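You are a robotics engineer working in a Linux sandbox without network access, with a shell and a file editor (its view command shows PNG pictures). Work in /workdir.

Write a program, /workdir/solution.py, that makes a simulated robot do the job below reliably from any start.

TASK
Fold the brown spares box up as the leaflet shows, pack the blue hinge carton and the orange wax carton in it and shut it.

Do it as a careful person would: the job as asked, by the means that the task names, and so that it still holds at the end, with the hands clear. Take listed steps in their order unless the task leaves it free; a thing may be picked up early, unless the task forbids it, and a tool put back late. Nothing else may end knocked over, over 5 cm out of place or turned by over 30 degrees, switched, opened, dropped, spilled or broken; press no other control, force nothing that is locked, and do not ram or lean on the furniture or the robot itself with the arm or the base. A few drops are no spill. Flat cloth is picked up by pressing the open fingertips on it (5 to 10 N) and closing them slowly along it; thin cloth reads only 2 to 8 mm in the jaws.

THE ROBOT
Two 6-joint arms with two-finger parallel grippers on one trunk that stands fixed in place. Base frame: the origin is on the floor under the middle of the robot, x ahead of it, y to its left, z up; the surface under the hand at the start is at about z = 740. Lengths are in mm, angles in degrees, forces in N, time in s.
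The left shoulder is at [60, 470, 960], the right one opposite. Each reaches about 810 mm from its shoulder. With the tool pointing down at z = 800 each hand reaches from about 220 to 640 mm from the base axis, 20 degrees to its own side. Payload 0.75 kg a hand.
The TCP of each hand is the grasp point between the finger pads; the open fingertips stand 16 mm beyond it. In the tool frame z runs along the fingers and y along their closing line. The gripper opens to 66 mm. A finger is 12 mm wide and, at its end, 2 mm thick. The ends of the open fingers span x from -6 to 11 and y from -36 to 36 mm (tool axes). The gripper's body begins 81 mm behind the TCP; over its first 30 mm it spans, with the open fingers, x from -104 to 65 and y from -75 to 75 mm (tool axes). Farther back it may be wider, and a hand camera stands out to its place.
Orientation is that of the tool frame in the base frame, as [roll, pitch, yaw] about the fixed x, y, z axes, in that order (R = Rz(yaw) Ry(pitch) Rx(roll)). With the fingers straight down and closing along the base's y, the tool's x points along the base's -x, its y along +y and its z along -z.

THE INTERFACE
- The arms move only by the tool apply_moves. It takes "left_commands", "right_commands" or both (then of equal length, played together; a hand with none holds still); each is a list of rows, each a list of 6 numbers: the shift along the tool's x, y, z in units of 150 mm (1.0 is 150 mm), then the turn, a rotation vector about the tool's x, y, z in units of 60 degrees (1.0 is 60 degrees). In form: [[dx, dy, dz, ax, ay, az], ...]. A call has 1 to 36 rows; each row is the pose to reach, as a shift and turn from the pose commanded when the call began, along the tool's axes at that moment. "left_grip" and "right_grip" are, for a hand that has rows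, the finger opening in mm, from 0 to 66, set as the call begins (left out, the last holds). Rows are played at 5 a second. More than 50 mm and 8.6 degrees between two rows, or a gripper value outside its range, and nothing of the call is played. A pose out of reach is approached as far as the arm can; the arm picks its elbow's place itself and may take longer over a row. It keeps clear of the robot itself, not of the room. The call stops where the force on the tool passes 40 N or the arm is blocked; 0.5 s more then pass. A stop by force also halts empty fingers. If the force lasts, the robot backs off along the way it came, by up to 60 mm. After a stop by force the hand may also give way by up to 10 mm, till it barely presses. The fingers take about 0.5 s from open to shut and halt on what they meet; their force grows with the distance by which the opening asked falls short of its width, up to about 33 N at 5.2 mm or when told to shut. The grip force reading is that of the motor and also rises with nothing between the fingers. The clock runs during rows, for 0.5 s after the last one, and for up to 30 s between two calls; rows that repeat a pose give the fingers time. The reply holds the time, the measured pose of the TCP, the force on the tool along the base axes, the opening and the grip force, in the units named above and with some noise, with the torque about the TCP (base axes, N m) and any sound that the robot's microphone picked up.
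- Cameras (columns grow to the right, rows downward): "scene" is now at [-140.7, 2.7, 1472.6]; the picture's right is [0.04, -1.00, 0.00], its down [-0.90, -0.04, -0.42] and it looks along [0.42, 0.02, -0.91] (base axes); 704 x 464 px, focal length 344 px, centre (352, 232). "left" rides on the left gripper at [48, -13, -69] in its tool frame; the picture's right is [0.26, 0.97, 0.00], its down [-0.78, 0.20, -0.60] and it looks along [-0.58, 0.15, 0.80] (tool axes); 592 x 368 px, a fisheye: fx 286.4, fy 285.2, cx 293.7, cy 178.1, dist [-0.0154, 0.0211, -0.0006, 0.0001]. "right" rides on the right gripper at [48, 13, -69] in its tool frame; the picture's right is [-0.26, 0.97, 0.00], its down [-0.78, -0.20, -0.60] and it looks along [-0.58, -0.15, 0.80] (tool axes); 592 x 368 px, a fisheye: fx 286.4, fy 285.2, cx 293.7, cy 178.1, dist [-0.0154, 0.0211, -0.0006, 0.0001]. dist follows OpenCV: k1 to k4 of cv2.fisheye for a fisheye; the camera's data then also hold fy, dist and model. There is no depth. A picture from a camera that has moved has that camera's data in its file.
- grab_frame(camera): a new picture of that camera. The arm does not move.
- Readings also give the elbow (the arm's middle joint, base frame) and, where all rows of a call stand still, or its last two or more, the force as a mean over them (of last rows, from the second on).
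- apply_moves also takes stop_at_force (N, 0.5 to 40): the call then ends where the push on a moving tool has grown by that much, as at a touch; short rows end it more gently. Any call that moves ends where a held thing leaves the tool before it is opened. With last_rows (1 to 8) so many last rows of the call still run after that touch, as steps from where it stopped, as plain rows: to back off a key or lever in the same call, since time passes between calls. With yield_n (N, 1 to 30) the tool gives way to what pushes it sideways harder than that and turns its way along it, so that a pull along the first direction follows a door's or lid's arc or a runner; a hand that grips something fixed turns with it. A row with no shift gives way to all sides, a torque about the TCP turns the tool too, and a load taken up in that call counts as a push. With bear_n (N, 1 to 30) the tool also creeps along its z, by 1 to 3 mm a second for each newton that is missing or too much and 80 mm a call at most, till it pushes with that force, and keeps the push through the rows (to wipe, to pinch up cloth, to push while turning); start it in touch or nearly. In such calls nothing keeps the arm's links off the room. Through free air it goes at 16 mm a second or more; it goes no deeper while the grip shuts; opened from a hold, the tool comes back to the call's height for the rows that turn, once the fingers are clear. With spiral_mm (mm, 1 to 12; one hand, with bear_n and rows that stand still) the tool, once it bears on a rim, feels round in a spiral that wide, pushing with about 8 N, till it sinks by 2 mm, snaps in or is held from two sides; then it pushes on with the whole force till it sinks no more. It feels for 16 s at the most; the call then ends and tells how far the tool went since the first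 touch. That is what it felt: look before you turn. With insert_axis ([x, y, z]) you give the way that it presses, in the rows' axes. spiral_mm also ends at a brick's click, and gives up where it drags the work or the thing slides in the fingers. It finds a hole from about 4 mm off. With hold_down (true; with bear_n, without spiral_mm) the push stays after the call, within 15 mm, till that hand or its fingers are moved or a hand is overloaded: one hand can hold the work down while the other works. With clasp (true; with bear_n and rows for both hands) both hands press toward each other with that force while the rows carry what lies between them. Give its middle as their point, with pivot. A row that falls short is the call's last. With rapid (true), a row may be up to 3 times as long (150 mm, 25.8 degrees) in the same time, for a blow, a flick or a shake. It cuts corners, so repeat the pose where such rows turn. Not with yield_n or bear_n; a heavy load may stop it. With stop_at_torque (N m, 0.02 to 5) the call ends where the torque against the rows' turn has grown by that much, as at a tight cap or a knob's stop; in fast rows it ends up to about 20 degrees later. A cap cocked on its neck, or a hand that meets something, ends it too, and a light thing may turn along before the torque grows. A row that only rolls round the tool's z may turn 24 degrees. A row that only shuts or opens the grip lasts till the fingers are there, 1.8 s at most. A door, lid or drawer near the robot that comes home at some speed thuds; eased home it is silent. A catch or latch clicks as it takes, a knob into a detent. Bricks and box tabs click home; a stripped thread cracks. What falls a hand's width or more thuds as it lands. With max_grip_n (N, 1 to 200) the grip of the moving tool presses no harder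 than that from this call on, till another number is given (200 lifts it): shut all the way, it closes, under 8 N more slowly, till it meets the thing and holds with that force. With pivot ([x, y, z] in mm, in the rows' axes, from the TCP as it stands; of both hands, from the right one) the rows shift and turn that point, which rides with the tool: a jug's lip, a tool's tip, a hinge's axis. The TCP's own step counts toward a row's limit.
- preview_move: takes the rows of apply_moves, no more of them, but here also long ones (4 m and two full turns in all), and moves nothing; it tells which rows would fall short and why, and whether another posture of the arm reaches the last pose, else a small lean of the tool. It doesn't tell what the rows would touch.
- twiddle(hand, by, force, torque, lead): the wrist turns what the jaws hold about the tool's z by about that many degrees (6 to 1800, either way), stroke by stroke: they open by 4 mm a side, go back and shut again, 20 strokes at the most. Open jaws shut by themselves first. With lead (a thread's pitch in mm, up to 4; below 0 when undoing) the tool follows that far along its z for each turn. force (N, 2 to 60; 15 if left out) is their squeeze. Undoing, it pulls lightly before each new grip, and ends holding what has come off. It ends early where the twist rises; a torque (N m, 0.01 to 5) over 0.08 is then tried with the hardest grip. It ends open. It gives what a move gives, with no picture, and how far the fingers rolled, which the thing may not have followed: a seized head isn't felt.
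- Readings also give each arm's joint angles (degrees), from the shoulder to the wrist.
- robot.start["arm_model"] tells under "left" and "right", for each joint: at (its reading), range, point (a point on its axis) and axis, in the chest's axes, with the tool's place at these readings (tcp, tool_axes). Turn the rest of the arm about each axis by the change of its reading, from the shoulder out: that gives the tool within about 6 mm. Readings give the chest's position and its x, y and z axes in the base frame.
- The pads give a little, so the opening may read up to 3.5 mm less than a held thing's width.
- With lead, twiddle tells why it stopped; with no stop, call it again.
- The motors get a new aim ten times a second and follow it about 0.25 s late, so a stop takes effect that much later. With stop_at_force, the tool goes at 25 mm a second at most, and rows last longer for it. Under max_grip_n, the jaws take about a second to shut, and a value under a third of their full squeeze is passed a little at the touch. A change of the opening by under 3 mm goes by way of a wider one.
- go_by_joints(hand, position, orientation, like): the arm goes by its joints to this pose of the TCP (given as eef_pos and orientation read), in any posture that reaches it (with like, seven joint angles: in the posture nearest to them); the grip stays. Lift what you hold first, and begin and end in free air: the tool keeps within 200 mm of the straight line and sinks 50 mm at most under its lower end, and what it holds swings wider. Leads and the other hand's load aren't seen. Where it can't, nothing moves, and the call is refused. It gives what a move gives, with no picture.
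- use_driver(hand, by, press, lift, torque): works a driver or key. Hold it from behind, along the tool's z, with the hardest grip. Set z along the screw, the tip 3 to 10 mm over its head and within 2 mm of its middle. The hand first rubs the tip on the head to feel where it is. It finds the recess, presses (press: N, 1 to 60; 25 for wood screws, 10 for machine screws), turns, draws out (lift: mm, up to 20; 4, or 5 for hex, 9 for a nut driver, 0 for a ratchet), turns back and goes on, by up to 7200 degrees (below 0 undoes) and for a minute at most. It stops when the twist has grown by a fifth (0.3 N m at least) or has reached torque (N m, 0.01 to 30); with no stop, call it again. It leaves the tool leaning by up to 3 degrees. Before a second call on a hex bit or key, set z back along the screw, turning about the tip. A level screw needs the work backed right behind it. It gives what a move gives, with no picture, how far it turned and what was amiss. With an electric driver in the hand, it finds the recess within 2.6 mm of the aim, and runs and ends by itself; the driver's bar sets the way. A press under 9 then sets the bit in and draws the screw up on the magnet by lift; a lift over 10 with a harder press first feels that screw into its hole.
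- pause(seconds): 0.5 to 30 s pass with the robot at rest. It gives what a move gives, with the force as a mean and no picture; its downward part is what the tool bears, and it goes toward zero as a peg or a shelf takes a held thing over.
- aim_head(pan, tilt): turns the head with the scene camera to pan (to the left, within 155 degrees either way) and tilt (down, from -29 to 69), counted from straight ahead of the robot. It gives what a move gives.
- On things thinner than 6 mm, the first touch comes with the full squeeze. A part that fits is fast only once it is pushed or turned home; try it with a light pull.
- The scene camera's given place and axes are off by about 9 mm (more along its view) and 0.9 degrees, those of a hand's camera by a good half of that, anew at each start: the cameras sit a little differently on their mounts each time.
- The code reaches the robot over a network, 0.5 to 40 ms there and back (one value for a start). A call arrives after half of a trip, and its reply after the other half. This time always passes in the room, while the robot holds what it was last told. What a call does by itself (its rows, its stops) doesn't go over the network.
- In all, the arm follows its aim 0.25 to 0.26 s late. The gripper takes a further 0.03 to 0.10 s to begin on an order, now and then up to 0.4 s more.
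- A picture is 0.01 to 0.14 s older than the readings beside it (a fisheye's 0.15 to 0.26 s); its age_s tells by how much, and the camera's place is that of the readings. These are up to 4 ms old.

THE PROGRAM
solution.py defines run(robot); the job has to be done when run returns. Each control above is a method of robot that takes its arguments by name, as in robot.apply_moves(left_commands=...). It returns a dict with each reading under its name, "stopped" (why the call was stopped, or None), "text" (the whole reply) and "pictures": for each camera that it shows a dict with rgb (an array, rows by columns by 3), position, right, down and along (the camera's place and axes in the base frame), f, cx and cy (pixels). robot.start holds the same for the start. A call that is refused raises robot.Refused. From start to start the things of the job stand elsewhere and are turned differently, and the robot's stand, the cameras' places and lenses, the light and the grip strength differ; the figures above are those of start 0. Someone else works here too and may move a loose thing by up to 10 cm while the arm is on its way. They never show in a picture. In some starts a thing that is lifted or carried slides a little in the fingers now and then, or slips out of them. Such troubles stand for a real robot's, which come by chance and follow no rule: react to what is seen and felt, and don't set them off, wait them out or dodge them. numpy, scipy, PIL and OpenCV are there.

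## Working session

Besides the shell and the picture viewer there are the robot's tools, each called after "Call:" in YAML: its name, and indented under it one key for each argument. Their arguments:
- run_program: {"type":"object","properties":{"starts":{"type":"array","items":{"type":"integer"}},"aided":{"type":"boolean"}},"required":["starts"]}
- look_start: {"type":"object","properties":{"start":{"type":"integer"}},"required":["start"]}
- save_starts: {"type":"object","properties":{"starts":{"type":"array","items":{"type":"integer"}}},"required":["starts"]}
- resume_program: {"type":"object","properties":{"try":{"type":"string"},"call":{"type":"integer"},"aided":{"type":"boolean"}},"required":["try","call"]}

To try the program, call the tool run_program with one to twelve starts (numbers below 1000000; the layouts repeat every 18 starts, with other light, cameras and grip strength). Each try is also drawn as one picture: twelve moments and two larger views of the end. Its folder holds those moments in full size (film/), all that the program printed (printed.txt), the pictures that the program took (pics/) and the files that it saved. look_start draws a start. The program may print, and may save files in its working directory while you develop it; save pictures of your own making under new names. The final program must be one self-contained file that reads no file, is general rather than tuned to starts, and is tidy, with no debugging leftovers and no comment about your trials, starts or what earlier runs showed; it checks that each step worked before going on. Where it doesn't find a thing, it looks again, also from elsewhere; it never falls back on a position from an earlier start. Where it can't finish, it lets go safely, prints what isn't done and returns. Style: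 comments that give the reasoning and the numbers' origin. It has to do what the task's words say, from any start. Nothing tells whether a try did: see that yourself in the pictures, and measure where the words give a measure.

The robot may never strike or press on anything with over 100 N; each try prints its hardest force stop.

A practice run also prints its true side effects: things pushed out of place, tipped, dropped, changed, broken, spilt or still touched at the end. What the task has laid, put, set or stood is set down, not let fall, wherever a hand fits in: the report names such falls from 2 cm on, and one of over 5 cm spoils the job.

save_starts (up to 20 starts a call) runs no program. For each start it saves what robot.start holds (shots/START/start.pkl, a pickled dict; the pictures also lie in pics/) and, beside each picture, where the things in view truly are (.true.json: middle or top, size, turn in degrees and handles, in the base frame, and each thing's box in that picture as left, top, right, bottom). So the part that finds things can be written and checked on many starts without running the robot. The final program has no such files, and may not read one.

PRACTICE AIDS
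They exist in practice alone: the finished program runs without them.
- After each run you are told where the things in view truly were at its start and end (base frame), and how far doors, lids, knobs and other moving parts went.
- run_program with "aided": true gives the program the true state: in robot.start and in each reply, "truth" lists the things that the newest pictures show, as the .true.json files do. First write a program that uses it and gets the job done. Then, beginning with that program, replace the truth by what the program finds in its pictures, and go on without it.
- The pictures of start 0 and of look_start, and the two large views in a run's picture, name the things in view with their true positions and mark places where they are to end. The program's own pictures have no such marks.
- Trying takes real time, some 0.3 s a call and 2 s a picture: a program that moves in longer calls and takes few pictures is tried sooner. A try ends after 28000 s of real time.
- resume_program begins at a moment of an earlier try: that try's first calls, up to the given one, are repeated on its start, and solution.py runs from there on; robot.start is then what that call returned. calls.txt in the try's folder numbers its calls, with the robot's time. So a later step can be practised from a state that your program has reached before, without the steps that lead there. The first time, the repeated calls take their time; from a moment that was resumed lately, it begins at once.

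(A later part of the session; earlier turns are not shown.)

View /workdir/v/a.png

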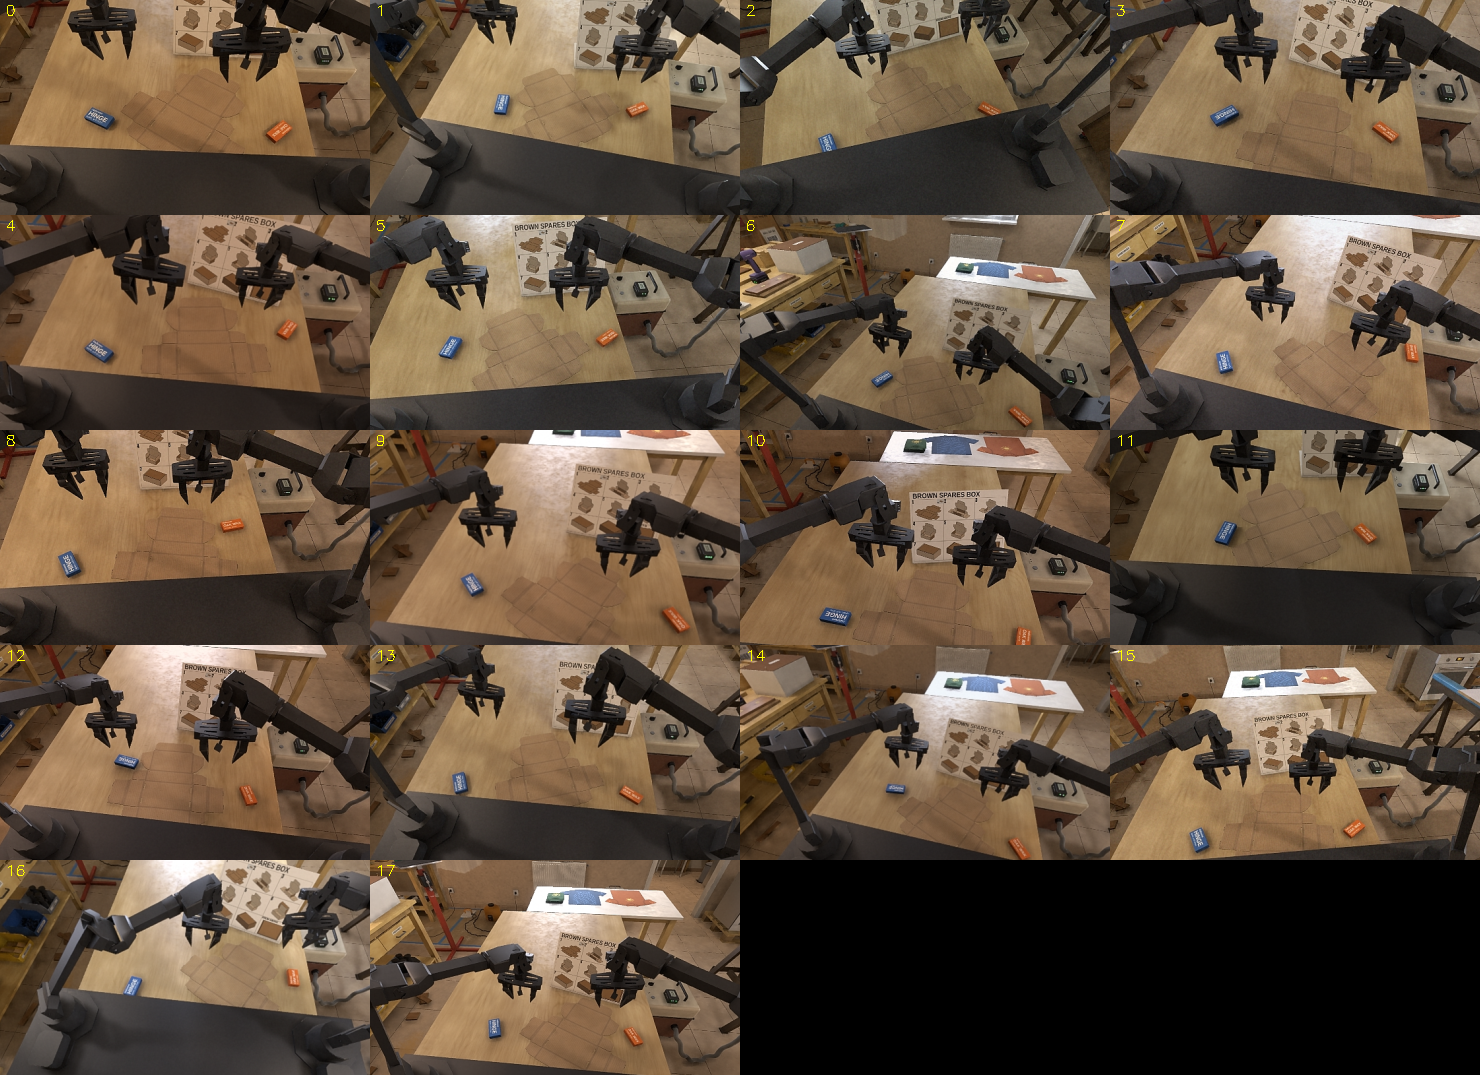

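```bash
cd /workdir && ls && cat kin.py ctl.py
```

```text
calib.pkl
calib_fit.py
ctl.py
e1.py
e2.py
e3.py
e4.py
e5.py
e6.py
e7.py
e7_side.py
e8.py
e9.py
flat.py
kin.py
lg.py
lg.sh
lib0.py
mk.py
mock.py
model.py
mont.py
pics
plan.py
prim.py
prim_old.py
runs
shots
solution.py
start0
t.py
tab.py
v
vis0.py
wrap.py
SIDE={'left':1,'right':-1}
def _rx(a): c,s=np.cos(a),np.sin(a); return np.array([[1,0,0],[0,c,-s],[0,s,c]])
def _ry(a): c,s=np.cos(a),np.sin(a); return np.array([[c,0,s],[0,1,0],[-s,0,c]])
def _rz(a): c,s=np.cos(a),np.sin(a); return np.array([[c,-s,0],[s,c,0],[0,0,1]])
TOOL=np.array([[0,0,1.],[0,1,0],[-1,0,0]])
def fk(h,q,full=False):
    s=SIDE[h]; a=np.radians(q)
    p0=np.array([60.,470*s,960]); R0=_rz(-s*a[0]); R1=R0@_ry(a[1])
    p1=p0+R1@[60,0,300]; R2=R1@_ry(a[2]-np.pi/2)
    p2=p1+R2@[300,0,0]; R3=R2@_rx(-s*a[3]); R4=R3@_ry(a[4]); R5=R4@_rx(-s*a[5])
    p=p2+R4@[199.8,0,0]
    if full:
        ax=np.array([[0,0,-s],R0[:,1],R0[:,1],-s*R2[:,0],R3[:,1],-s*R4[:,0]]); pts=np.array([p0,p0,p1,p2,p2,p2])
        return p,R5@TOOL,ax,pts
    return p,R5@TOOL
def ik(h,p,R,near=None):
    s=SIDE[h]; w=p-199.8*R[:,2]-[60,470*s,960]
    yaw=np.arctan2(w[1],w[0]); r=np.hypot(w[0],w[1]); d=np.hypot(r,w[2]); L=np.hypot(60,300)
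    if d>L+300: return None
    el=np.arctan2(w[2],r); up=el+np.arccos((L*L+d*d-9e4)/(2*L*d)); fore=el-np.arccos((9e4+d*d-L*L)/(600*d))
    q2=np.pi/2-up-np.arctan2(60,300); q3=np.pi/2-fore-q2
    M=(_rz(yaw)@_ry(-fore)).T@R@TOOL.T
    b=np.arccos(np.clip(M[0,0],-1,1)); a=np.arctan2(M[1,0],-M[2,0]); c=np.arctan2(M[0,1],M[0,2])
    sols=[np.degrees([-s*yaw,q2,q3,-s*a,b,-s*c]),np.degrees([-s*yaw,q2,q3,-s*a+np.pi,-b,-s*c+np.pi])]
    sols=[(x+180)%360-180 for x in sols]
    return sols[0] if near is None else min(sols,key=lambda x:np.abs(x-near).sum())
def jq(r,h): return np.delete(np.array(r[h+'_joint angles'],float),2)
def grav(h,q):
    p,R,ax,pts=fk(h,q,True)
    ms=[(0.8,pts[1]+0.7*(pts[2]-pts[1]),1),(0.85,pts[2]+0.6*(pts[3]-pts[2]),2),(0.9,pts[3]+0.45*(p-pts[3]),4)]
    return np.array([sum(m*np.cross((c-pts[j])/1000,[0,0,-9.81])@ax[j] for m,c,k in ms if k>=j) for j in range(6)])
import numpy as np, os, cv2, time, pickle, builtins
from scipy.spatial.transform import Rotation as Rot
np.set_printoptions(precision=1, suppress=True, linewidth=200)
_f=open('log.txt','w')
def print(*a,**k): builtins.print(*a,file=_f,flush=True,**k)
DOWN = np.array([[-1.,0,0],[0,1,0],[0,0,-1]])
def V(*a): return np.array(a,float)
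def rot(axis, deg):
    axis = np.array({'x':[1,0,0],'y':[0,1,0],'z':[0,0,1]}[axis] if isinstance(axis,str) else axis, float)
    return Rot.from_rotvec(axis/np.linalg.norm(axis)*np.radians(deg)).as_matrix()
def rpy(o): return Rot.from_euler('xyz', o, degrees=True).as_matrix()
def frame(z, x=None, y=None):
    z=np.array(z,float); z/=np.linalg.norm(z)
    if x is not None:
        x=np.array(x,float); x-=z*(x@z); x/=np.linalg.norm(x); y=np.cross(z,x)
    else:
        y=np.array(y,float); y-=z*(y@z); y/=np.linalg.norm(y); x=np.cross(y,z)
    return np.array([x,y,z]).T
def sd(a): return np.sin(np.radians(a))
def cd(a): return np.cos(np.radians(a))
def tr(r):
    T={t['name']:t for t in r.get('truth',[])}
    o=''
    if 'brown spares box' in T:
        b=T['brown spares box']; o+="box %d,%d,%d y%d t%d "%(*b['centre'],b['yaw']+90,b['tilt'])
    for n in sorted(T):
        if 'now' in T[n] and abs(T[n]['now'])>1.5: o+=''.join(w[0] for w in n[17:].split())+f"={T[n]['now']:.0f} "
    return o
TIP=V(2,0,16)
CAL={'left':([-1.13,-0.99,0.41,3.26,-0.6,1.05],[0,0.03,0.15,0.7,0,0]),'right':([1.43,0.77,-0.5,-4.78,0.5,-0.92],[0,-0.04,0,-0.71,0.2,0])}
DZ={'left':1.8,'right':-0.6}
KJ=V(1.3,4.2,4,0.95,1.0,0.25)
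class Arm:
    def __init__(s,h,r):
        s.h=h; s.off,s.flex=map(np.array,CAL[h]); s.bias=np.zeros(6); s.read(r); s.sync(); s.grip=None
    def read(s,r):
        h=s.h; s.raw=np.array(r[h+'_eef_pos'],float),rpy(r[h+'_orientation']); q=jq(r,h); q2=ik(h,*s.raw,q)
        s.q=(q+q2)/2 if q2 is not None and np.abs(q-q2).max()<0.6 else q
        s.pose=fk(h,s.q+s.dq(s.q)); s.pose[0][2]-=DZ[h]; s.F=np.array(r[h+'_ft_force']); s.w=r[h+'_grip_width']
    def sync(s): s.cmd=s.raw; s.qd=s.q.copy(); s.goal=s.pose; s.s=np.zeros(6); s.push=np.zeros(3)
    def dq(s,q): return s.off+s.flex*grav(s.h,q)
    def aim(s,p,R,F,tip):
        q=ik(s.h,p+V(0,0,DZ[s.h]),R,s.qd)
        if q is None: raise ValueError(f'{s.h} cannot reach {p}')
        q=q-s.dq(q); s.s=np.clip(s.s+(q-s.qd)/0.12,-1,1); s.qd=q; s.goal=(p,R); s.push=F
        g=grav(s.h,q); P,Rq,ax,pts=fk(s.h,q,True); P=P+Rq@tip
        c=q+s.bias-V(0,.132,.118,.75,.4,0)*g+s.s*V(.16,0.1*abs(g[1]),.4,.2,.22,.15)+np.cross(ax,(P-pts)/1000)@F/KJ
        return fk(s.h,c)
class Bot:
    def __init__(s,robot):
        s.r=robot; s.last=robot.start; s.a={h:Arm(h,robot.start) for h in SIDE}; s.tip={h:TIP for h in SIDE}; s.box()
    def box(s,C=None,yaw=None):
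        if C is None:
            T={t['name']:t for t in s.last['truth']}['brown spares box']; C=T['centre']; yaw=T['yaw']+90
        s.C=V(C[0],C[1],740); s.B=rot('z',yaw)
    def now(s,h,goal=False):
        p,R=s.a[h].goal if goal else s.a[h].pose
        return s.B.T@(p+R@s.tip[h]-s.C),s.B.T@R
    def path(s,h,ways,step):
        p,R=s.now(h,True); F=s.B.T@s.a[h].push; o=[]
        for w in ways:
            p2=p if w[0] is None else np.array(w[0],float); R2=w[1] if len(w)>1 and w[1] is not None else R; F2=np.array(w[2],float) if len(w)>2 else np.zeros(3)
            rv=Rot.from_matrix(R.T@R2).as_rotvec(); n=max(1,int(np.ceil(max(np.linalg.norm(p2-p)/step,np.degrees(np.linalg.norm(rv))/6.5))))
            for t in np.arange(1,n+1)/n:
                Rt=s.B@R@Rot.from_rotvec(rv*t).as_matrix(); o.append((s.C+s.B@(p+(p2-p)*t)-Rt@s.tip[h],Rt,s.B@(F+(F2-F)*t)))
            p,R,F=p2,R2,F2
        return o
    def go(s,L=None,R=None,gl=None,gr=None,step=30,tag='',**kw):
        P={h:s.path(h,w if isinstance(w,list) else [w],step) for h,w in (('left',L),('right',R)) if w is not None}
        G={'left':gl,'right':gr}
        for h in SIDE:
            if G[h] is not None and h not in P: P[h]=[(*s.a[h].goal,s.a[h].push)]
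        return s.play(P,G,tag,**kw)
    ang={}; soft=False
    def play(s,P,G={},tag='',ang={},**kw):
        s.ang={**s.ang,**ang}; MOCK=type(s.r).__name__=='Mock'
        if MOCK: s.r.set(s.ang,s.C,s.B)
        n=max(map(len,P.values())); C={h:[s.a[h].aim(*p[min(i,len(p)-1)],s.tip[h]) for i in range(n)] for h,p in P.items()}
        rows=[]; prev={h:s.a[h].cmd for h in P}
        for i in range(n):
            rv={h:Rot.from_matrix(prev[h][1].T@C[h][i][1]).as_rotvec() for h in P}
            m=int(np.ceil(max(max(np.linalg.norm(C[h][i][0]-prev[h][0])/49,np.degrees(np.linalg.norm(rv[h]))/8.4,.1) for h in P)))
            rows+=[{h:(prev[h][0]+(C[h][i][0]-prev[h][0])*t,prev[h][1]@Rot.from_rotvec(rv[h]*t).as_matrix()) for h in P} for t in np.arange(1,m+1)/m]; prev=rows[-1]
        i=0; fresh=True; P=list(P)
        while i<len(rows):
            args=dict(kw); held={h:s.a[h].cmd for h in SIDE}
            for h in P:
                p0,R0=s.a[h].cmd
                args[h+'_commands']=[[float(v) for v in np.r_[R0.T@(w[h][0]-p0)/150,np.degrees(Rot.from_matrix(R0.T@w[h][1]).as_rotvec())/60]] for w in rows[i:i+20]]
                if G.get(h) is not None and fresh: args[h+'_grip']=float(G[h])
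                s.a[h].cmd=rows[i:i+20][-1][h]
            s.last=s.r.apply_moves(**args); s.n+=1; fresh=False
            for h in SIDE: s.a[h].read(s.last)
            for k in s.last:
                if not k.startswith(('left_','right_','left joints','right joints','chest','head','stop')) and k not in ('stopped','text','t','truth','pictures'): print('   NOTE',k,s.last[k]); assert 'reach' not in k
            why=s.last['stopped']
            if not why: i+=20; continue
            print('STOP',why[:70]); assert 'held thing' in why
            rows=rows[i+int(why.split()[3])-1 if 'in row' in why else -1:]; i=0; fresh=True
            for h in sorted(SIDE,key=lambda h:h in P):
                a=s.a[h]; a.cmd={**held,**rows[0]}[h]; s.n+=1
                s.last=s.r.go_by_joints(hand=h,position=a.cmd[0].tolist(),orientation=Rot.from_matrix(a.cmd[1]).as_euler('xyz',degrees=True).tolist(),like=np.insert(a.q,2,0).tolist())
        if tag is not None:
            print(f'#{s.n} {tag}',*[f"{h[0].upper()} {s.now(h)[0]} e{s.now(h)[0]-s.now(h,True)[0]} F{(s.B.T@s.a[h].F).round().astype(int)} w{s.a[h].w:.1f}" for h in P],tr(s.last))
        if MOCK:
            o=clear(s.ang,{h:(*s.now(h,True),s.tip[h],s.a[h].w) for h in SIDE},s.C[0],B=s.B)
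            if o or os.environ.get('Q'): builtins.print(f'#{s.n} {tag}',*[h[0]+str(s.a[h].qd.round().astype(int).tolist()) for h in P],*o,sep=' | ')
        s.saved[s.n]=pickle.dumps(({h:vars(s.a[h]) for h in SIDE},s.tip,s.C,s.B,s.ang))
        return s.last
    n=0; saved={}
    def mv(s,h,w,grip=None,**k): return s.go(**{h[0].upper():w,'g'+h[0]:grip},**k)
    def jt(s,h,w,grip=None,flip=False,tag=None):
        a=s.a[h]; R=s.B@w[1]; p=s.C+s.B@np.array(w[0],float)-R@s.tip[h]; q=ik(h,p,R)
        if flip: q=(q*[1,1,1,1,-1,1]+[0,0,0,180,0,180]+180)%360-180
        if q[4]*a.qd[4]>0 and min(abs(q[4]),abs(a.qd[4]))>15: return s.joint(**{h[0].upper():w,'g'+h[0]:grip},flip=flip,tag=tag)
        a.qd=q-a.dq(q)-np.sign(q-a.qd); pc,Rc=a.aim(p,R,np.zeros(3),s.tip[h]); a.cmd=pc,Rc
        s.last=s.r.go_by_joints(hand=h,position=pc.tolist(),orientation=Rot.from_matrix(Rc).as_euler('xyz',degrees=True).tolist(),like=np.insert(a.qd,2,0).tolist()); s.n+=1
        a.read(s.last); print(f'#{s.n} byjoints',a.q-a.qd,s.last['stopped'])
        if grip is not None and abs(grip-a.w)>2: s.mv(h,w,grip,tag=tag)
    def wait(s,t): s.last=s.r.pause(seconds=t); s.n+=1; s.saved[s.n]=s.saved.get(s.n-1); print(f'#{s.n} wait',tr(s.last))
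    def joint(s,L=None,R=None,gl=None,gr=None,tag=None,flip=False,**k):
        P={}
        for h,w in (('left',L),('right',R)):
            if w is None: continue
            a=s.a[h]; Rw=s.B@w[1]; q0=a.qd+a.dq(a.qd); q1=ik(h,s.C+s.B@np.array(w[0],float)-Rw@s.tip[h],Rw)
            if flip: q1=(q1*[1,1,1,1,-1,1]+[0,0,0,180,0,180]+180)%360-180
            n=int(np.ceil(np.abs((q1-q0)*[2,2,1.5,1,1,1]).max()/6+.01)); P[h]=[(*fk(h,q0+(q1-q0)*t),np.zeros(3)) for t in np.arange(1,n+1)/n]
        return s.play(P,{'left':gl,'right':gr},tag,**k)
    def absolute(s,h,p,R):
        a=s.a[h]; s.last=s.r.go_by_joints(hand=h,position=[float(v) for v in p],orientation=[float(v) for v in Rot.from_matrix(R).as_euler('xyz',degrees=True)]); s.n+=1
        a.read(s.last); a.sync(); a.cmd=(np.array(p,float),R); print('abs',h,a.raw[0]-p,ik(h,*a.cmd,a.q)-a.q,s.last['stopped'],s.last['t'])
    def trim(s,h,n=1):
        a=s.a[h]
        for i in range(n):
            e=a.qd-a.q; big=abs(e)>0.1; a.bias=a.bias+np.clip(e,-.4,.4)*(big&(e*a.s>0)); a.s=np.where(big,np.sign(e),a.s); s.play({h:[(*a.goal,a.push)]},tag='trim')
    def pic(s,*cs):
        for c in cs:
            r=s.r.grab_frame(camera=c); s.n+=1; print(f'#{s.n} PIC',c,tr(r)); s.saved[s.n]=s.saved.get(s.n-1)
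            s.pics.append((c,r['pictures'][c],{h:(s.a[h].q,s.a[h].w) for h in SIDE},r.get('truth')))
        return r
    pics=[]
    def head(s,pan,tilt): s.r.aim_head(pan=pan,tilt=tilt); s.n+=1; s.saved[s.n]=s.saved.get(s.n-1)
def angs(b): return {''.join(w[0] for w in t['name'][17:].split()):t['now'] for t in b.last.get('truth',[]) if 'now' in t}
def rebox(b):
    T={t['name'][17:]:t for t in b.last['truth'] if t['name'].startswith('brown')}
    assert '' not in T or T['']['tilt']<4,'tilted'
    if '' in T: b.box(T['']['centre'],T['']['yaw']+90)
```

```bash
cd /workdir && cat prim.py
```

```text
UP=V(0,0,1); ZC=3; OTHER={'left':'right','right':'left'}
def arc(a,c,d=12): return np.linspace(a,c,int(abs(c-a)/d)+2)[1:]
def begin(b):
    b.head(0,55)
    b.absolute('left',V(350,330,950),DOWN); b.absolute('right',V(350,-300,950),DOWN)
    b.pic('scene')
def press(b,h,p,R,F=14,w=66,flip=False,high=70):
    b.tip[h]=V(7.5 if R[2,0]<-.1 else -3.3 if R[2,0]>.1 else 2,0,16); p=V(*p,ZC)
    b.jt(h,(p+UP*high,R),w,flip)
    b.mv(h,[(p+UP*12,),(p+UP*4,),(p,),(None,None,-UP*F)],tag='press')
def lift(b,h,d=80,grip=None,**k): b.mv(h,(b.now(h,True)[0]+UP*d,),grip,**k)
def upright(b,h,p,d,lean=0):
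    """fingers down, closing along d: of the two wrist rolls the one nearer the middle"""
    n=np.cross(d,UP); n=n*np.sign(n@b.B.T@(b.C+b.B@p-V(60,470*SIDE[h],0)))
    Rs=[frame(-UP*cd(lean)+n*sd(lean),y=d*k) for k in (1,-1)]
    return min(Rs,key=lambda R:abs(ik(h,b.C+b.B@p,b.B@R)[5]))
def crank(b,h,name,hinge,d,L,a,N=14,G=12,R0=None):
    ax=np.cross(d,UP); F=-UP*N; P=V(*hinge,ZC)+d*(L+4-66.3)
    R0=upright(b,h,P,d) if R0 is None else R0; sg=np.sign(R0[:,1]@d); R=lambda t:rot(ax,t)@R0
    X=7.5 if R0[2,0]<0 else -3.3; b.tip[h]=V(X,-sg*33.3,16); b.jt(h,(P+UP*50,R(-2.6)),66)
    b.mv(h,[(P+UP*12,),(P+UP*4,),(P,),(None,None,F)],tag='down')
    b.tip[h]=V(X,-sg*31,16); b.mv(h,[(P,None,F)]*4,52,max_grip_n=G,tag='pinch')
    b.mv(h,(P,R(a),F),tag='rock',ang={name:a})
    b.tip[h]=V(X,-sg*33.3,16); b.mv(h,[(P,None,-UP*4)]*2+[(P+UP*4,R(a/2)),(P+UP*50,R(0))],66,tag='off',ang={name:a/2-6})
def carry(b,h,name,to,yaw):
    T={t['name']:t for t in b.last['truth']}[name]; keep=b.C,b.B; b.box((0,0),0); b.tip[h]=V(2,0,16)
    across=lambda y:V(-sd(y),cd(y),0); p=V(*T['centre'][:2],4); q=V(*to,4.5)
    b.jt(h,(p+UP*60,upright(b,h,p,across(T['yaw']))),66); b.mv(h,(p,),tag=None); b.mv(h,None,30,max_grip_n=20,tag='carton')
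    lift(b,h,45,tag=None); b.jt(h,(q+UP*45,upright(b,h,q,across(yaw)))); b.mv(h,(q,),tag=None); b.mv(h,None,66,tag=None); lift(b,h,100,tag=None); b.C,b.B=keep
def ear_rock(b,h,k,to=None,a=56):
    """k=+1 back wall, -1 front"""
    s=SIDE[h]; name='bw' if k>0 else 'fw'
    crank(b,h,h[0]+name[0]+'e',(88*k,105*s),V(0,s,0),63,30,R0=upright(b,h,V(90*k,105*s,0),V(0,s,0),15 if k>0 else -8)); rebox(b)
    assert angs(b).get(h[0]+name[0]+'e',20)>6
    d=V(k,0,0); ax=np.cross(d,UP); P=V(96.7*k,136*s,5.3); R0=upright(b,h,P,d); H=V(66.5*k,136*s,1.5)
    at=lambda t:(H+rot(ax,t)@(P-H+V(0,-2*s,7)),rot(ax,t)@rot('x',6*s)@R0)
    b.tip[h]=V(2,0,16); b.jt(h,(P+UP*45,R0),66)
    b.mv(h,[(P+UP*10,),(P,)],tag='at ear'); b.mv(h,None,44,max_grip_n=200,tag='ear'); assert b.a[h].w>50 or b.a[h].w==44
    b.box(*to); b.mv(h,(P+UP*2,R0),step=20,tag='drag'); press(b,'left',(12,65),aim(-105,52),w=0,F=17)
    b.mv(h,[at(0)]+[at(t) for t in arc(0,a)]+[at(a)]*6,tag='rock',ang={name:a})
    b.mv(h,[at(t) for t in arc(a,22)],tag='relax',ang={name:21})
    b.mv(h,None,66,tag=None); p,R=b.now(h,True); b.mv(h,[(p-R[:,2]*10,),(p-R[:,2]*60,)],tag='off'); rebox(b)
def front(b):
    h='right'; R=aim(90,58); v=-42; t=angs(b)['fw']; b.tip[h]=V(2,33.3,16)
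    def at(t,F=1):
        n=V(sd(t),0,cd(t))
        if t<=90: return (V(-66.5-62.5*cd(t)-1.5,v,np.interp(t,[22,55,90],[6,38,49])),None,V(4,0,2*cd(t))*F)
        r=np.interp(t,[90,130],[48,55]); return (V(-66.5-r*cd(t),v,1.5+r*sd(t))-1.5*n,None,n*5*F)
    b.tip[h]=V(2,0,16); P=V(-92,-150,3); b.jt(h,(P+UP*60,aim(90,75)),0); b.mv(h,[(P+UP*10,),(P,None,-UP*7)]+[(None,None,-UP*7)]*8,tag='flatten'); lift(b,h,60,66,ang={'rfe':0}); b.tip[h]=V(2,33.3,16)
    b.jt(h,(V(-128,v,70),R),66); b.mv(h,(V(-128,v,6),),tag='hook')
    for a in (50,90,110,130,160):
        b.mv(h,[at(x) for x in arc(t,a)],tag=f'fw {a}',ang={'fw':a,'rfe':0}); t=a
    b.wait(15)
    b.mv(h,[at(x,0) for x in arc(t,90,20)]+[(V(-100,v,40),),(V(-100,v-30,90),)],tag='free',ang={'fw':90}); rebox(b)
def back(b,top=149):
    h='right'; b.tip[h]=V(2,0,16)
    def at(t,v=120,F=0):
        e=np.interp(t,[22,150],[20,-16]); al=np.interp(t,[22,90,150],[22,-10,-20])
        return (on({'bw':t,'rlw':e},'rlw',208,-v),rot('y',90-t)@rot('z',-e)@rot('x',al)@aim(90,0,180),F*(V(-sd(t),0,0)*2-UP*np.interp(t,[22,90],[0,3])))
    b.go((V(12,75,60),),(V(60,-250,130),),tag=None); press(b,'left',(15,200),aim(-100,50),w=0,F=17,high=50)
    R=rot('y',85)@rot('z',-24)@rot('x',22)@aim(90,0,180); t=32
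    b.jt(h,(V(185,-200,90),R),66); b.mv(h,[(V(185,-185,56),),(V(196,-120,56),)],tag='fork'); b.mv(h,at(t),tag=None); b.mv(h,None,0,max_grip_n=15,tag='clamp',ang={'rlw':18,'bw':t})
    for a in (56,90,110,130,top):
        b.mv(h,[at(x,F=1) for x in arc(t,a)],tag=f'bw {a}',ang={'bw':a,'rlw':np.interp(a,[22,150],[20,-16]),'rbe':0}); t=a
    b.mv(h,(None,None,V(1,0,-5)),tag='vertical')
    unpress(b,'left',70); R=aim(-90,58); b.tip['left']=V(2,0,16); P=lambda t,off=0:on({'bw':t},'bw',131,50,-1.5-off)
    b.jt('left',(P(141)+UP*45,R),0); b.mv('left',(P(141),),tag='on wall')
    b.go([(P(146),None,-UP*12),(P(160),None,-UP*20)],(*at(152)[:2],-UP*3),tag='over',ang={'bw':158,'l':-8},step=8); b.wait(15); t=152
    b.mv('left',[(P(146),),(P(138),),(P(141)+UP*60,)],tag='up',ang={'bw':145,'l':8}); press(b,'left',(15,200),aim(-100,50),w=0,F=12,high=70)
    b.mv(h,[at(x,F=(x-94)/65) for x in arc(t,94)],tag='94',ang={'bw':94,'rlw':0,'l':0})
    b.mv(h,None,66); b.mv(h,at(94,200),tag='free'); rebox(b)
def unpress(b,h,d=60):
    p=b.now(h,True)[0]; b.mv(h,[(None,),(p+UP*9,),(p+UP*d,)],tag=None)
def ear(b,h,k,a=146):
    """closed fingers sweep the ear round its upright hinge"""
    s=SIDE[h]; wall='bw' if k>0 else 'fw'; name=h[0]+wall[0]+'e'; b.tip[h]=V(2,0,16); R=lambda t:aim(*[np.interp(t,[0,146],x) for x in (V([105,62],[40,40],[30,90]) if k>0 else V([70,95],[68,38],[10,25]))*V([-s],[1],[-s])]); W=91; t0=angs(b).get(name,b.ang.get(name,0))
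    def at(t,r=48,off=3,F=0):
        A={wall:W,name:t}; return (on(A,name,k*(66.5+np.interp(t,[-10,60],[19,28])),s*(105+r),-1.5-off),R(t),place(A)[name][0][:,2]*F)
    p=at(t0,48,20)[0]
    b.jt(h,(p+V(0,25*s*(k>0),55),R(t0)),0); b.mv(h,(p,),tag='ear0')
    for t0,t in ((t0,50),(50,100),(100,a)): b.mv(h,[at(x,F=1.3) for x in arc(t0,t)],tag=f'ear {t}',ang={name:t})
    b.wait(2)
    b.mv(h,[at(x) for x in arc(a,65,25)]+[(at(65)[0]+V(0,20*s,50),)],tag='ear off',ang={name:80}); rebox(b)
def side_crank(b,h):
    s=SIDE[h]; crank(b,h,h[0]+'iw',(-8,178.1*s),V(0,s,0),61.6,30,R0=rot('y',-8)@frame(-UP,x=V(1,0,0))); rebox(b)
def side(b,h,u=-6):
    s=SIDE[h]; c=h[0]; R=lambda el:rot('x',s*(el-90))@rot('y',-7)@frame(-UP,x=V(1,0,0))
    top=lambda t:np.interp(t,[10,20,45,115],[0,4,22,90])
    A=lambda o,t:{c+'ow':o,c+'wt':top(t),c+'iw':t-top(t)}; P=lambda v,z:V(u,s*v,z); IN=V(0,-s,0)
    def at(o,t,F=3,r=15,off=2,el=76):
        a=A(o,t); n=place(a)[c+'iw'][0][:,2]; return (on(a,c+'iw',u,s*(178.1+r),-off),R(el),n*F)
    W=66; b.tip[h]=V(2,-s*W/2,16); b.jt(h,(P(254,40),R(76)),W)
    b.mv(h,[(P(250,15),),(P(247,2.5),),(P(233,2.5),None,IN)],W,max_grip_n=200,tag='hook')
    b.mv(h,[(at(o,19,r=61.6)[0]+R(76)[:,2]*10,None,IN*3+UP*1.5) for o in arc(0,24)],step=12,tag='lift',ang=A(24,20))
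    b.mv(h,[at(o,20,1.5,np.interp(o,[24,45,70],[52,46,40])) for o in arc(24,70)]+[at(75,18,1,14),at(89,22,2,14)],tag='89',ang=A(89,22))
    b.mv(h,[(*at(90,t,r=13+t/22)[:2],IN*3.5-UP*2*sd(t)) for t in arc(22,110)],tag='top',ang=A(90,110))
    b.mv(h,[at(90,70,0,18),at(70,60,0,18),at(48,55,0,20,6),(P(160,115),)],tag='let go',ang=A(51,60))
    W=28; b.tip[h]=V(2,s*(W/2+1),16)
    b.mv(h,[(P(160,115),),at(48,55,0,18,6)],W,tag=None)
    b.mv(h,[at(o,t,o/30,17) for o,t in ((65,70),(80,85),(90,105))],step=10,tag='again',ang=A(90,105))
    b.tip[h]=V(2,-s*W/2,16)
    b.mv(h,[(P(109.5,z),R(el),IN*3-UP*3) for z,el in ((46,78),(37,86),(30,90),(14,90))],step=6,tag='wipe',ang=A(90,155))
    b.tip[h]=V(2,0,16)
    seat(b,h,u)
def seat(b,h,u=-6):
    s=SIDE[h]; c=h[0]; P=lambda v,z:V(u,s*v,z); b.tip[h]=V(2,0,16)
    for i in range(3):
        b.mv(h,(P(105,24),),0,max_grip_n=200,step=3,tag='shut',ang={c+'wt':90,c+'iw':90}); heard=b.last.get('heard','')
        b.mv(h,None,0,max_grip_n=4,tag='ease'); heard+=b.last.get('heard','')
        b.mv(h,[(P(105.5,10),None,-UP*6)],step=3,tag='down'); heard+=b.last.get('heard','')
        if 'click' in heard or type(b.r).__name__=='Mock': break
    else: assert 0,'no click'
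    b.mv(h,(None,),30,max_grip_n=200,tag=None); lift(b,h,80)
def hold(b,h,v=62,to=None):
    s=SIDE[h]; b.tip[h]=V(2,0,16); P=V(-66.5,s*v,24); R=rot('x',-s*15)@frame(-UP,x=V(0,-s,0))
    b.jt(h,(P+UP*75,R),36); b.mv(h,(P,),tag=None); b.mv(h,None,0,max_grip_n=200,tag=None)
    if to: b.box(*to); b.mv(h,(P+UP,R),step=20,tag='shift')
    b.mv(h,(None,None,-UP*8),tag='hold'); rebox(b)
def unhold(b,h):
    b.mv(h,(None,),tag=None); b.mv(h,None,30,tag=None); lift(b,h,75)
def away(b,h): b.jt(h,(V(-70,260*SIDE[h],170),aim(-60*SIDE[h],80)))
def shift(b,h,to,yaw):
    b.tip[h]=V(2,0,16); P=V(-66.5,0,16); R=upright(b,h,P,V(1,0,0))
    b.jt(h,(P+UP*75,R),40); b.mv(h,(P,),tag=None); b.mv(h,None,0,max_grip_n=200,tag='wall')
    b.box(to,yaw); b.mv(h,(P+UP*.5,R),step=20,tag='shift'); b.mv(h,None,40,tag=None); lift(b,h,75); rebox(b)
def nudge(b,h):
    s=SIDE[h]; b.tip[h]=V(2,0,16)
    b.jt(h,(V(-95,70*s,100),aim(-90*s,62)),0); b.mv(h,[(V(-90,70*s,50),),(V(-70,70*s,50),None,V(1.5,0,0))],tag='nudge f'); b.mv(h,[(V(-90,70*s,55),),(V(-90,130*s,110),),(V(0,200*s,145),)],tag='')
    b.jt(h,(V(125,190*s,145),aim(-90*s,30)),0); b.mv(h,[(V(125,140*s,145),),(V(64,140*s,145),)],tag='nudge b'); b.mv(h,[(V(95,140*s,145),),(V(95,190*s,145),)],tag='')
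def pack(b,h,name):
    s=SIDE[h]; T={t['name']:t for t in b.last['truth']}[name]; keep=b.C,b.B; b.box((0,0),0); b.tip[h]=V(2,0,16)
    p=V(*T['centre'][:2],5); R0=rot('y',-15)@frame(-UP,x=V(1,0,0)); out=p-V(60,470*s,0)
    yaw=max((T['yaw'],T['yaw']+180),key=lambda y:V(cd(y),sd(y),0)@out); R=rot('z',yaw)@R0
    b.jt(h,(p+UP*80,R),66); b.mv(h,(p,),tag=None); b.mv(h,None,30,max_grip_n=20,tag='carton'); w=b.a[h].w
    lift(b,h,105,tag=None); b.C,b.B=keep; q=V(2,36*s,8.5)
    b.jt(h,(q+V(-25,100*s,100),R0)); b.mv(h,[(q+V(-25,0,100),),(q+UP*70,)],tag='over'); b.mv(h,[(q+UP*8,),(q,)],tag='in')
    b.mv(h,None,w+8,tag='open'); b.mv(h,[(q+UP*30,),(q+V(-25,0,100),)],tag='out'); away(b,h)
def flap(b,h,a=115):
    s=SIDE[h]; b.tip[h]=V(2,0,16); A0={k:angs(b).get(k,0) for k in ('bw','l')}
    at=lambda t,v=80:(on({**A0,'tf':t},'tf',259+27,s*v),rot('y',90-A0['bw']-A0['l']-t)@aim(-90*s,0,180))
    b.jt(h,at(0,170),50); b.mv(h,at(0),tag='at flap'); b.mv(h,None,0,max_grip_n=15,tag='clamp')
    b.mv(h,[at(t) for t in arc(0,60)],tag='tf',ang={'tf':60}); b.mv(h,[at(t) for t in arc(60,a)],tag='tf',ang={'tf':a}); b.mv(h,[at(t) for t in arc(a,62)],tag='tf',ang={'tf':62})
    b.mv(h,None,30,tag=None); b.mv(h,at(62,170),tag='off')
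def wing(b,h,w=12):
    s=SIDE[h]; W=56; b.tip[h]=V(2,-s*(W/2+1),16); A0={k:angs(b).get(k,0) for k in ('bw','l')}; n=h[0]+'lw'
    R=lambda t:aim(-s*np.interp(t,[0,90],[100,90]),20)
    def at(t,off=2,r=42,F=1):
        g=np.interp(t,[0,15,40,90],[0,1,1,0]); A={'bw':A0['bw']+4*g,'l':A0['l']+6*g,n:t}
        return (on(A,n,182,s*(97.6+r),-off),R(t),place(A)[n][0][:,2]*F*np.interp(t,[0,15,40,90],[0,5,5,3.5]))
    b.jt(h,at(0,25,90),W); b.mv(h,at(0,15),tag='behind')
    for t0,t1 in ((0,45),(45,90),(90,135)): b.mv(h,[at(t) for t in arc(t0,t1)],tag=f'w{t1}',ang={n:t1})
    b.tip[h]=V(2,0,16); P=on(A0,'l',190,s*67,5); b.mv(h,[(P,)]*5,w,max_grip_n=200,tag='pinch',ang={n:163})
    b.mv(h,[(P,),(P+V(-15,0,0),)],66,tag=None); b.mv(h,[(P+V(-15,s*80,15),)],tag='off',ang={n:90})
def close(b,h,f1=112):
    s=SIDE[h]; W=44; bw=angs(b).get('bw',88); l0=angs(b).get('l',0); f0=angs(b).get('tf',62); v=15*s
    R=lambda p,el=78:rot('y',-p)@aim(-90*s,el); b.tip[h]=V(4,-s*W/2,16)
    def at(l,f,off=1.5,N=0,T=0,bw=90): return (on({'bw':bw,'l':l,'tf':f},'tf',259+32,v,-off),R(max(l-33,-5),np.interp(l,[0,28],[62,78])),V(-cd(l),0,-sd(l))*N+V(sd(l),0,-cd(l))*T)
    p=at(l0,f0,12,bw=bw); b.jt(h,(p[0]+V(0,90*s,30),p[1]),W); b.mv(h,p,tag='over flap')
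    b.mv(h,[at(14,f0+10,N=1.5,T=2),at(22,90,N=1.5,T=6),at(28,f1,N=1.5,T=8)],step=12,tag='bend',ang={'l':28,'tf':f1})
    b.tip[h]=V(4,-s*37/2,16); b.mv(h,[at(28,f1,N=1.5,T=8)]*2,35,max_grip_n=200,tag='pinch'); b.mv(h,at(28,f1,N=1.5),tag='free')
    for a,c in ((28,60),(60,75)): b.mv(h,[at(l,f1,N=2) for l in arc(a,c,6)],tag=f'l{c}',ang={'l':c})
    b.tip[h]=V(4,s*37/2,16); P=lambda l:on({'bw':90,'l':l},'l',227,v,-1.5)
    b.mv(h,(P(77),R(0),-UP*2),tag='upright',ang={'tf':95}); b.mv(h,None,60,tag='open'); b.mv(h,(P(91),R(-8),-UP*6),step=8,tag='shut',ang={'l':90,'tf':88}); b.wait(20)
    b.mv(h,(P(91)+UP*10,),tag='ease'); b.mv(h,(P(91)+UP*60,),tag='off')
```

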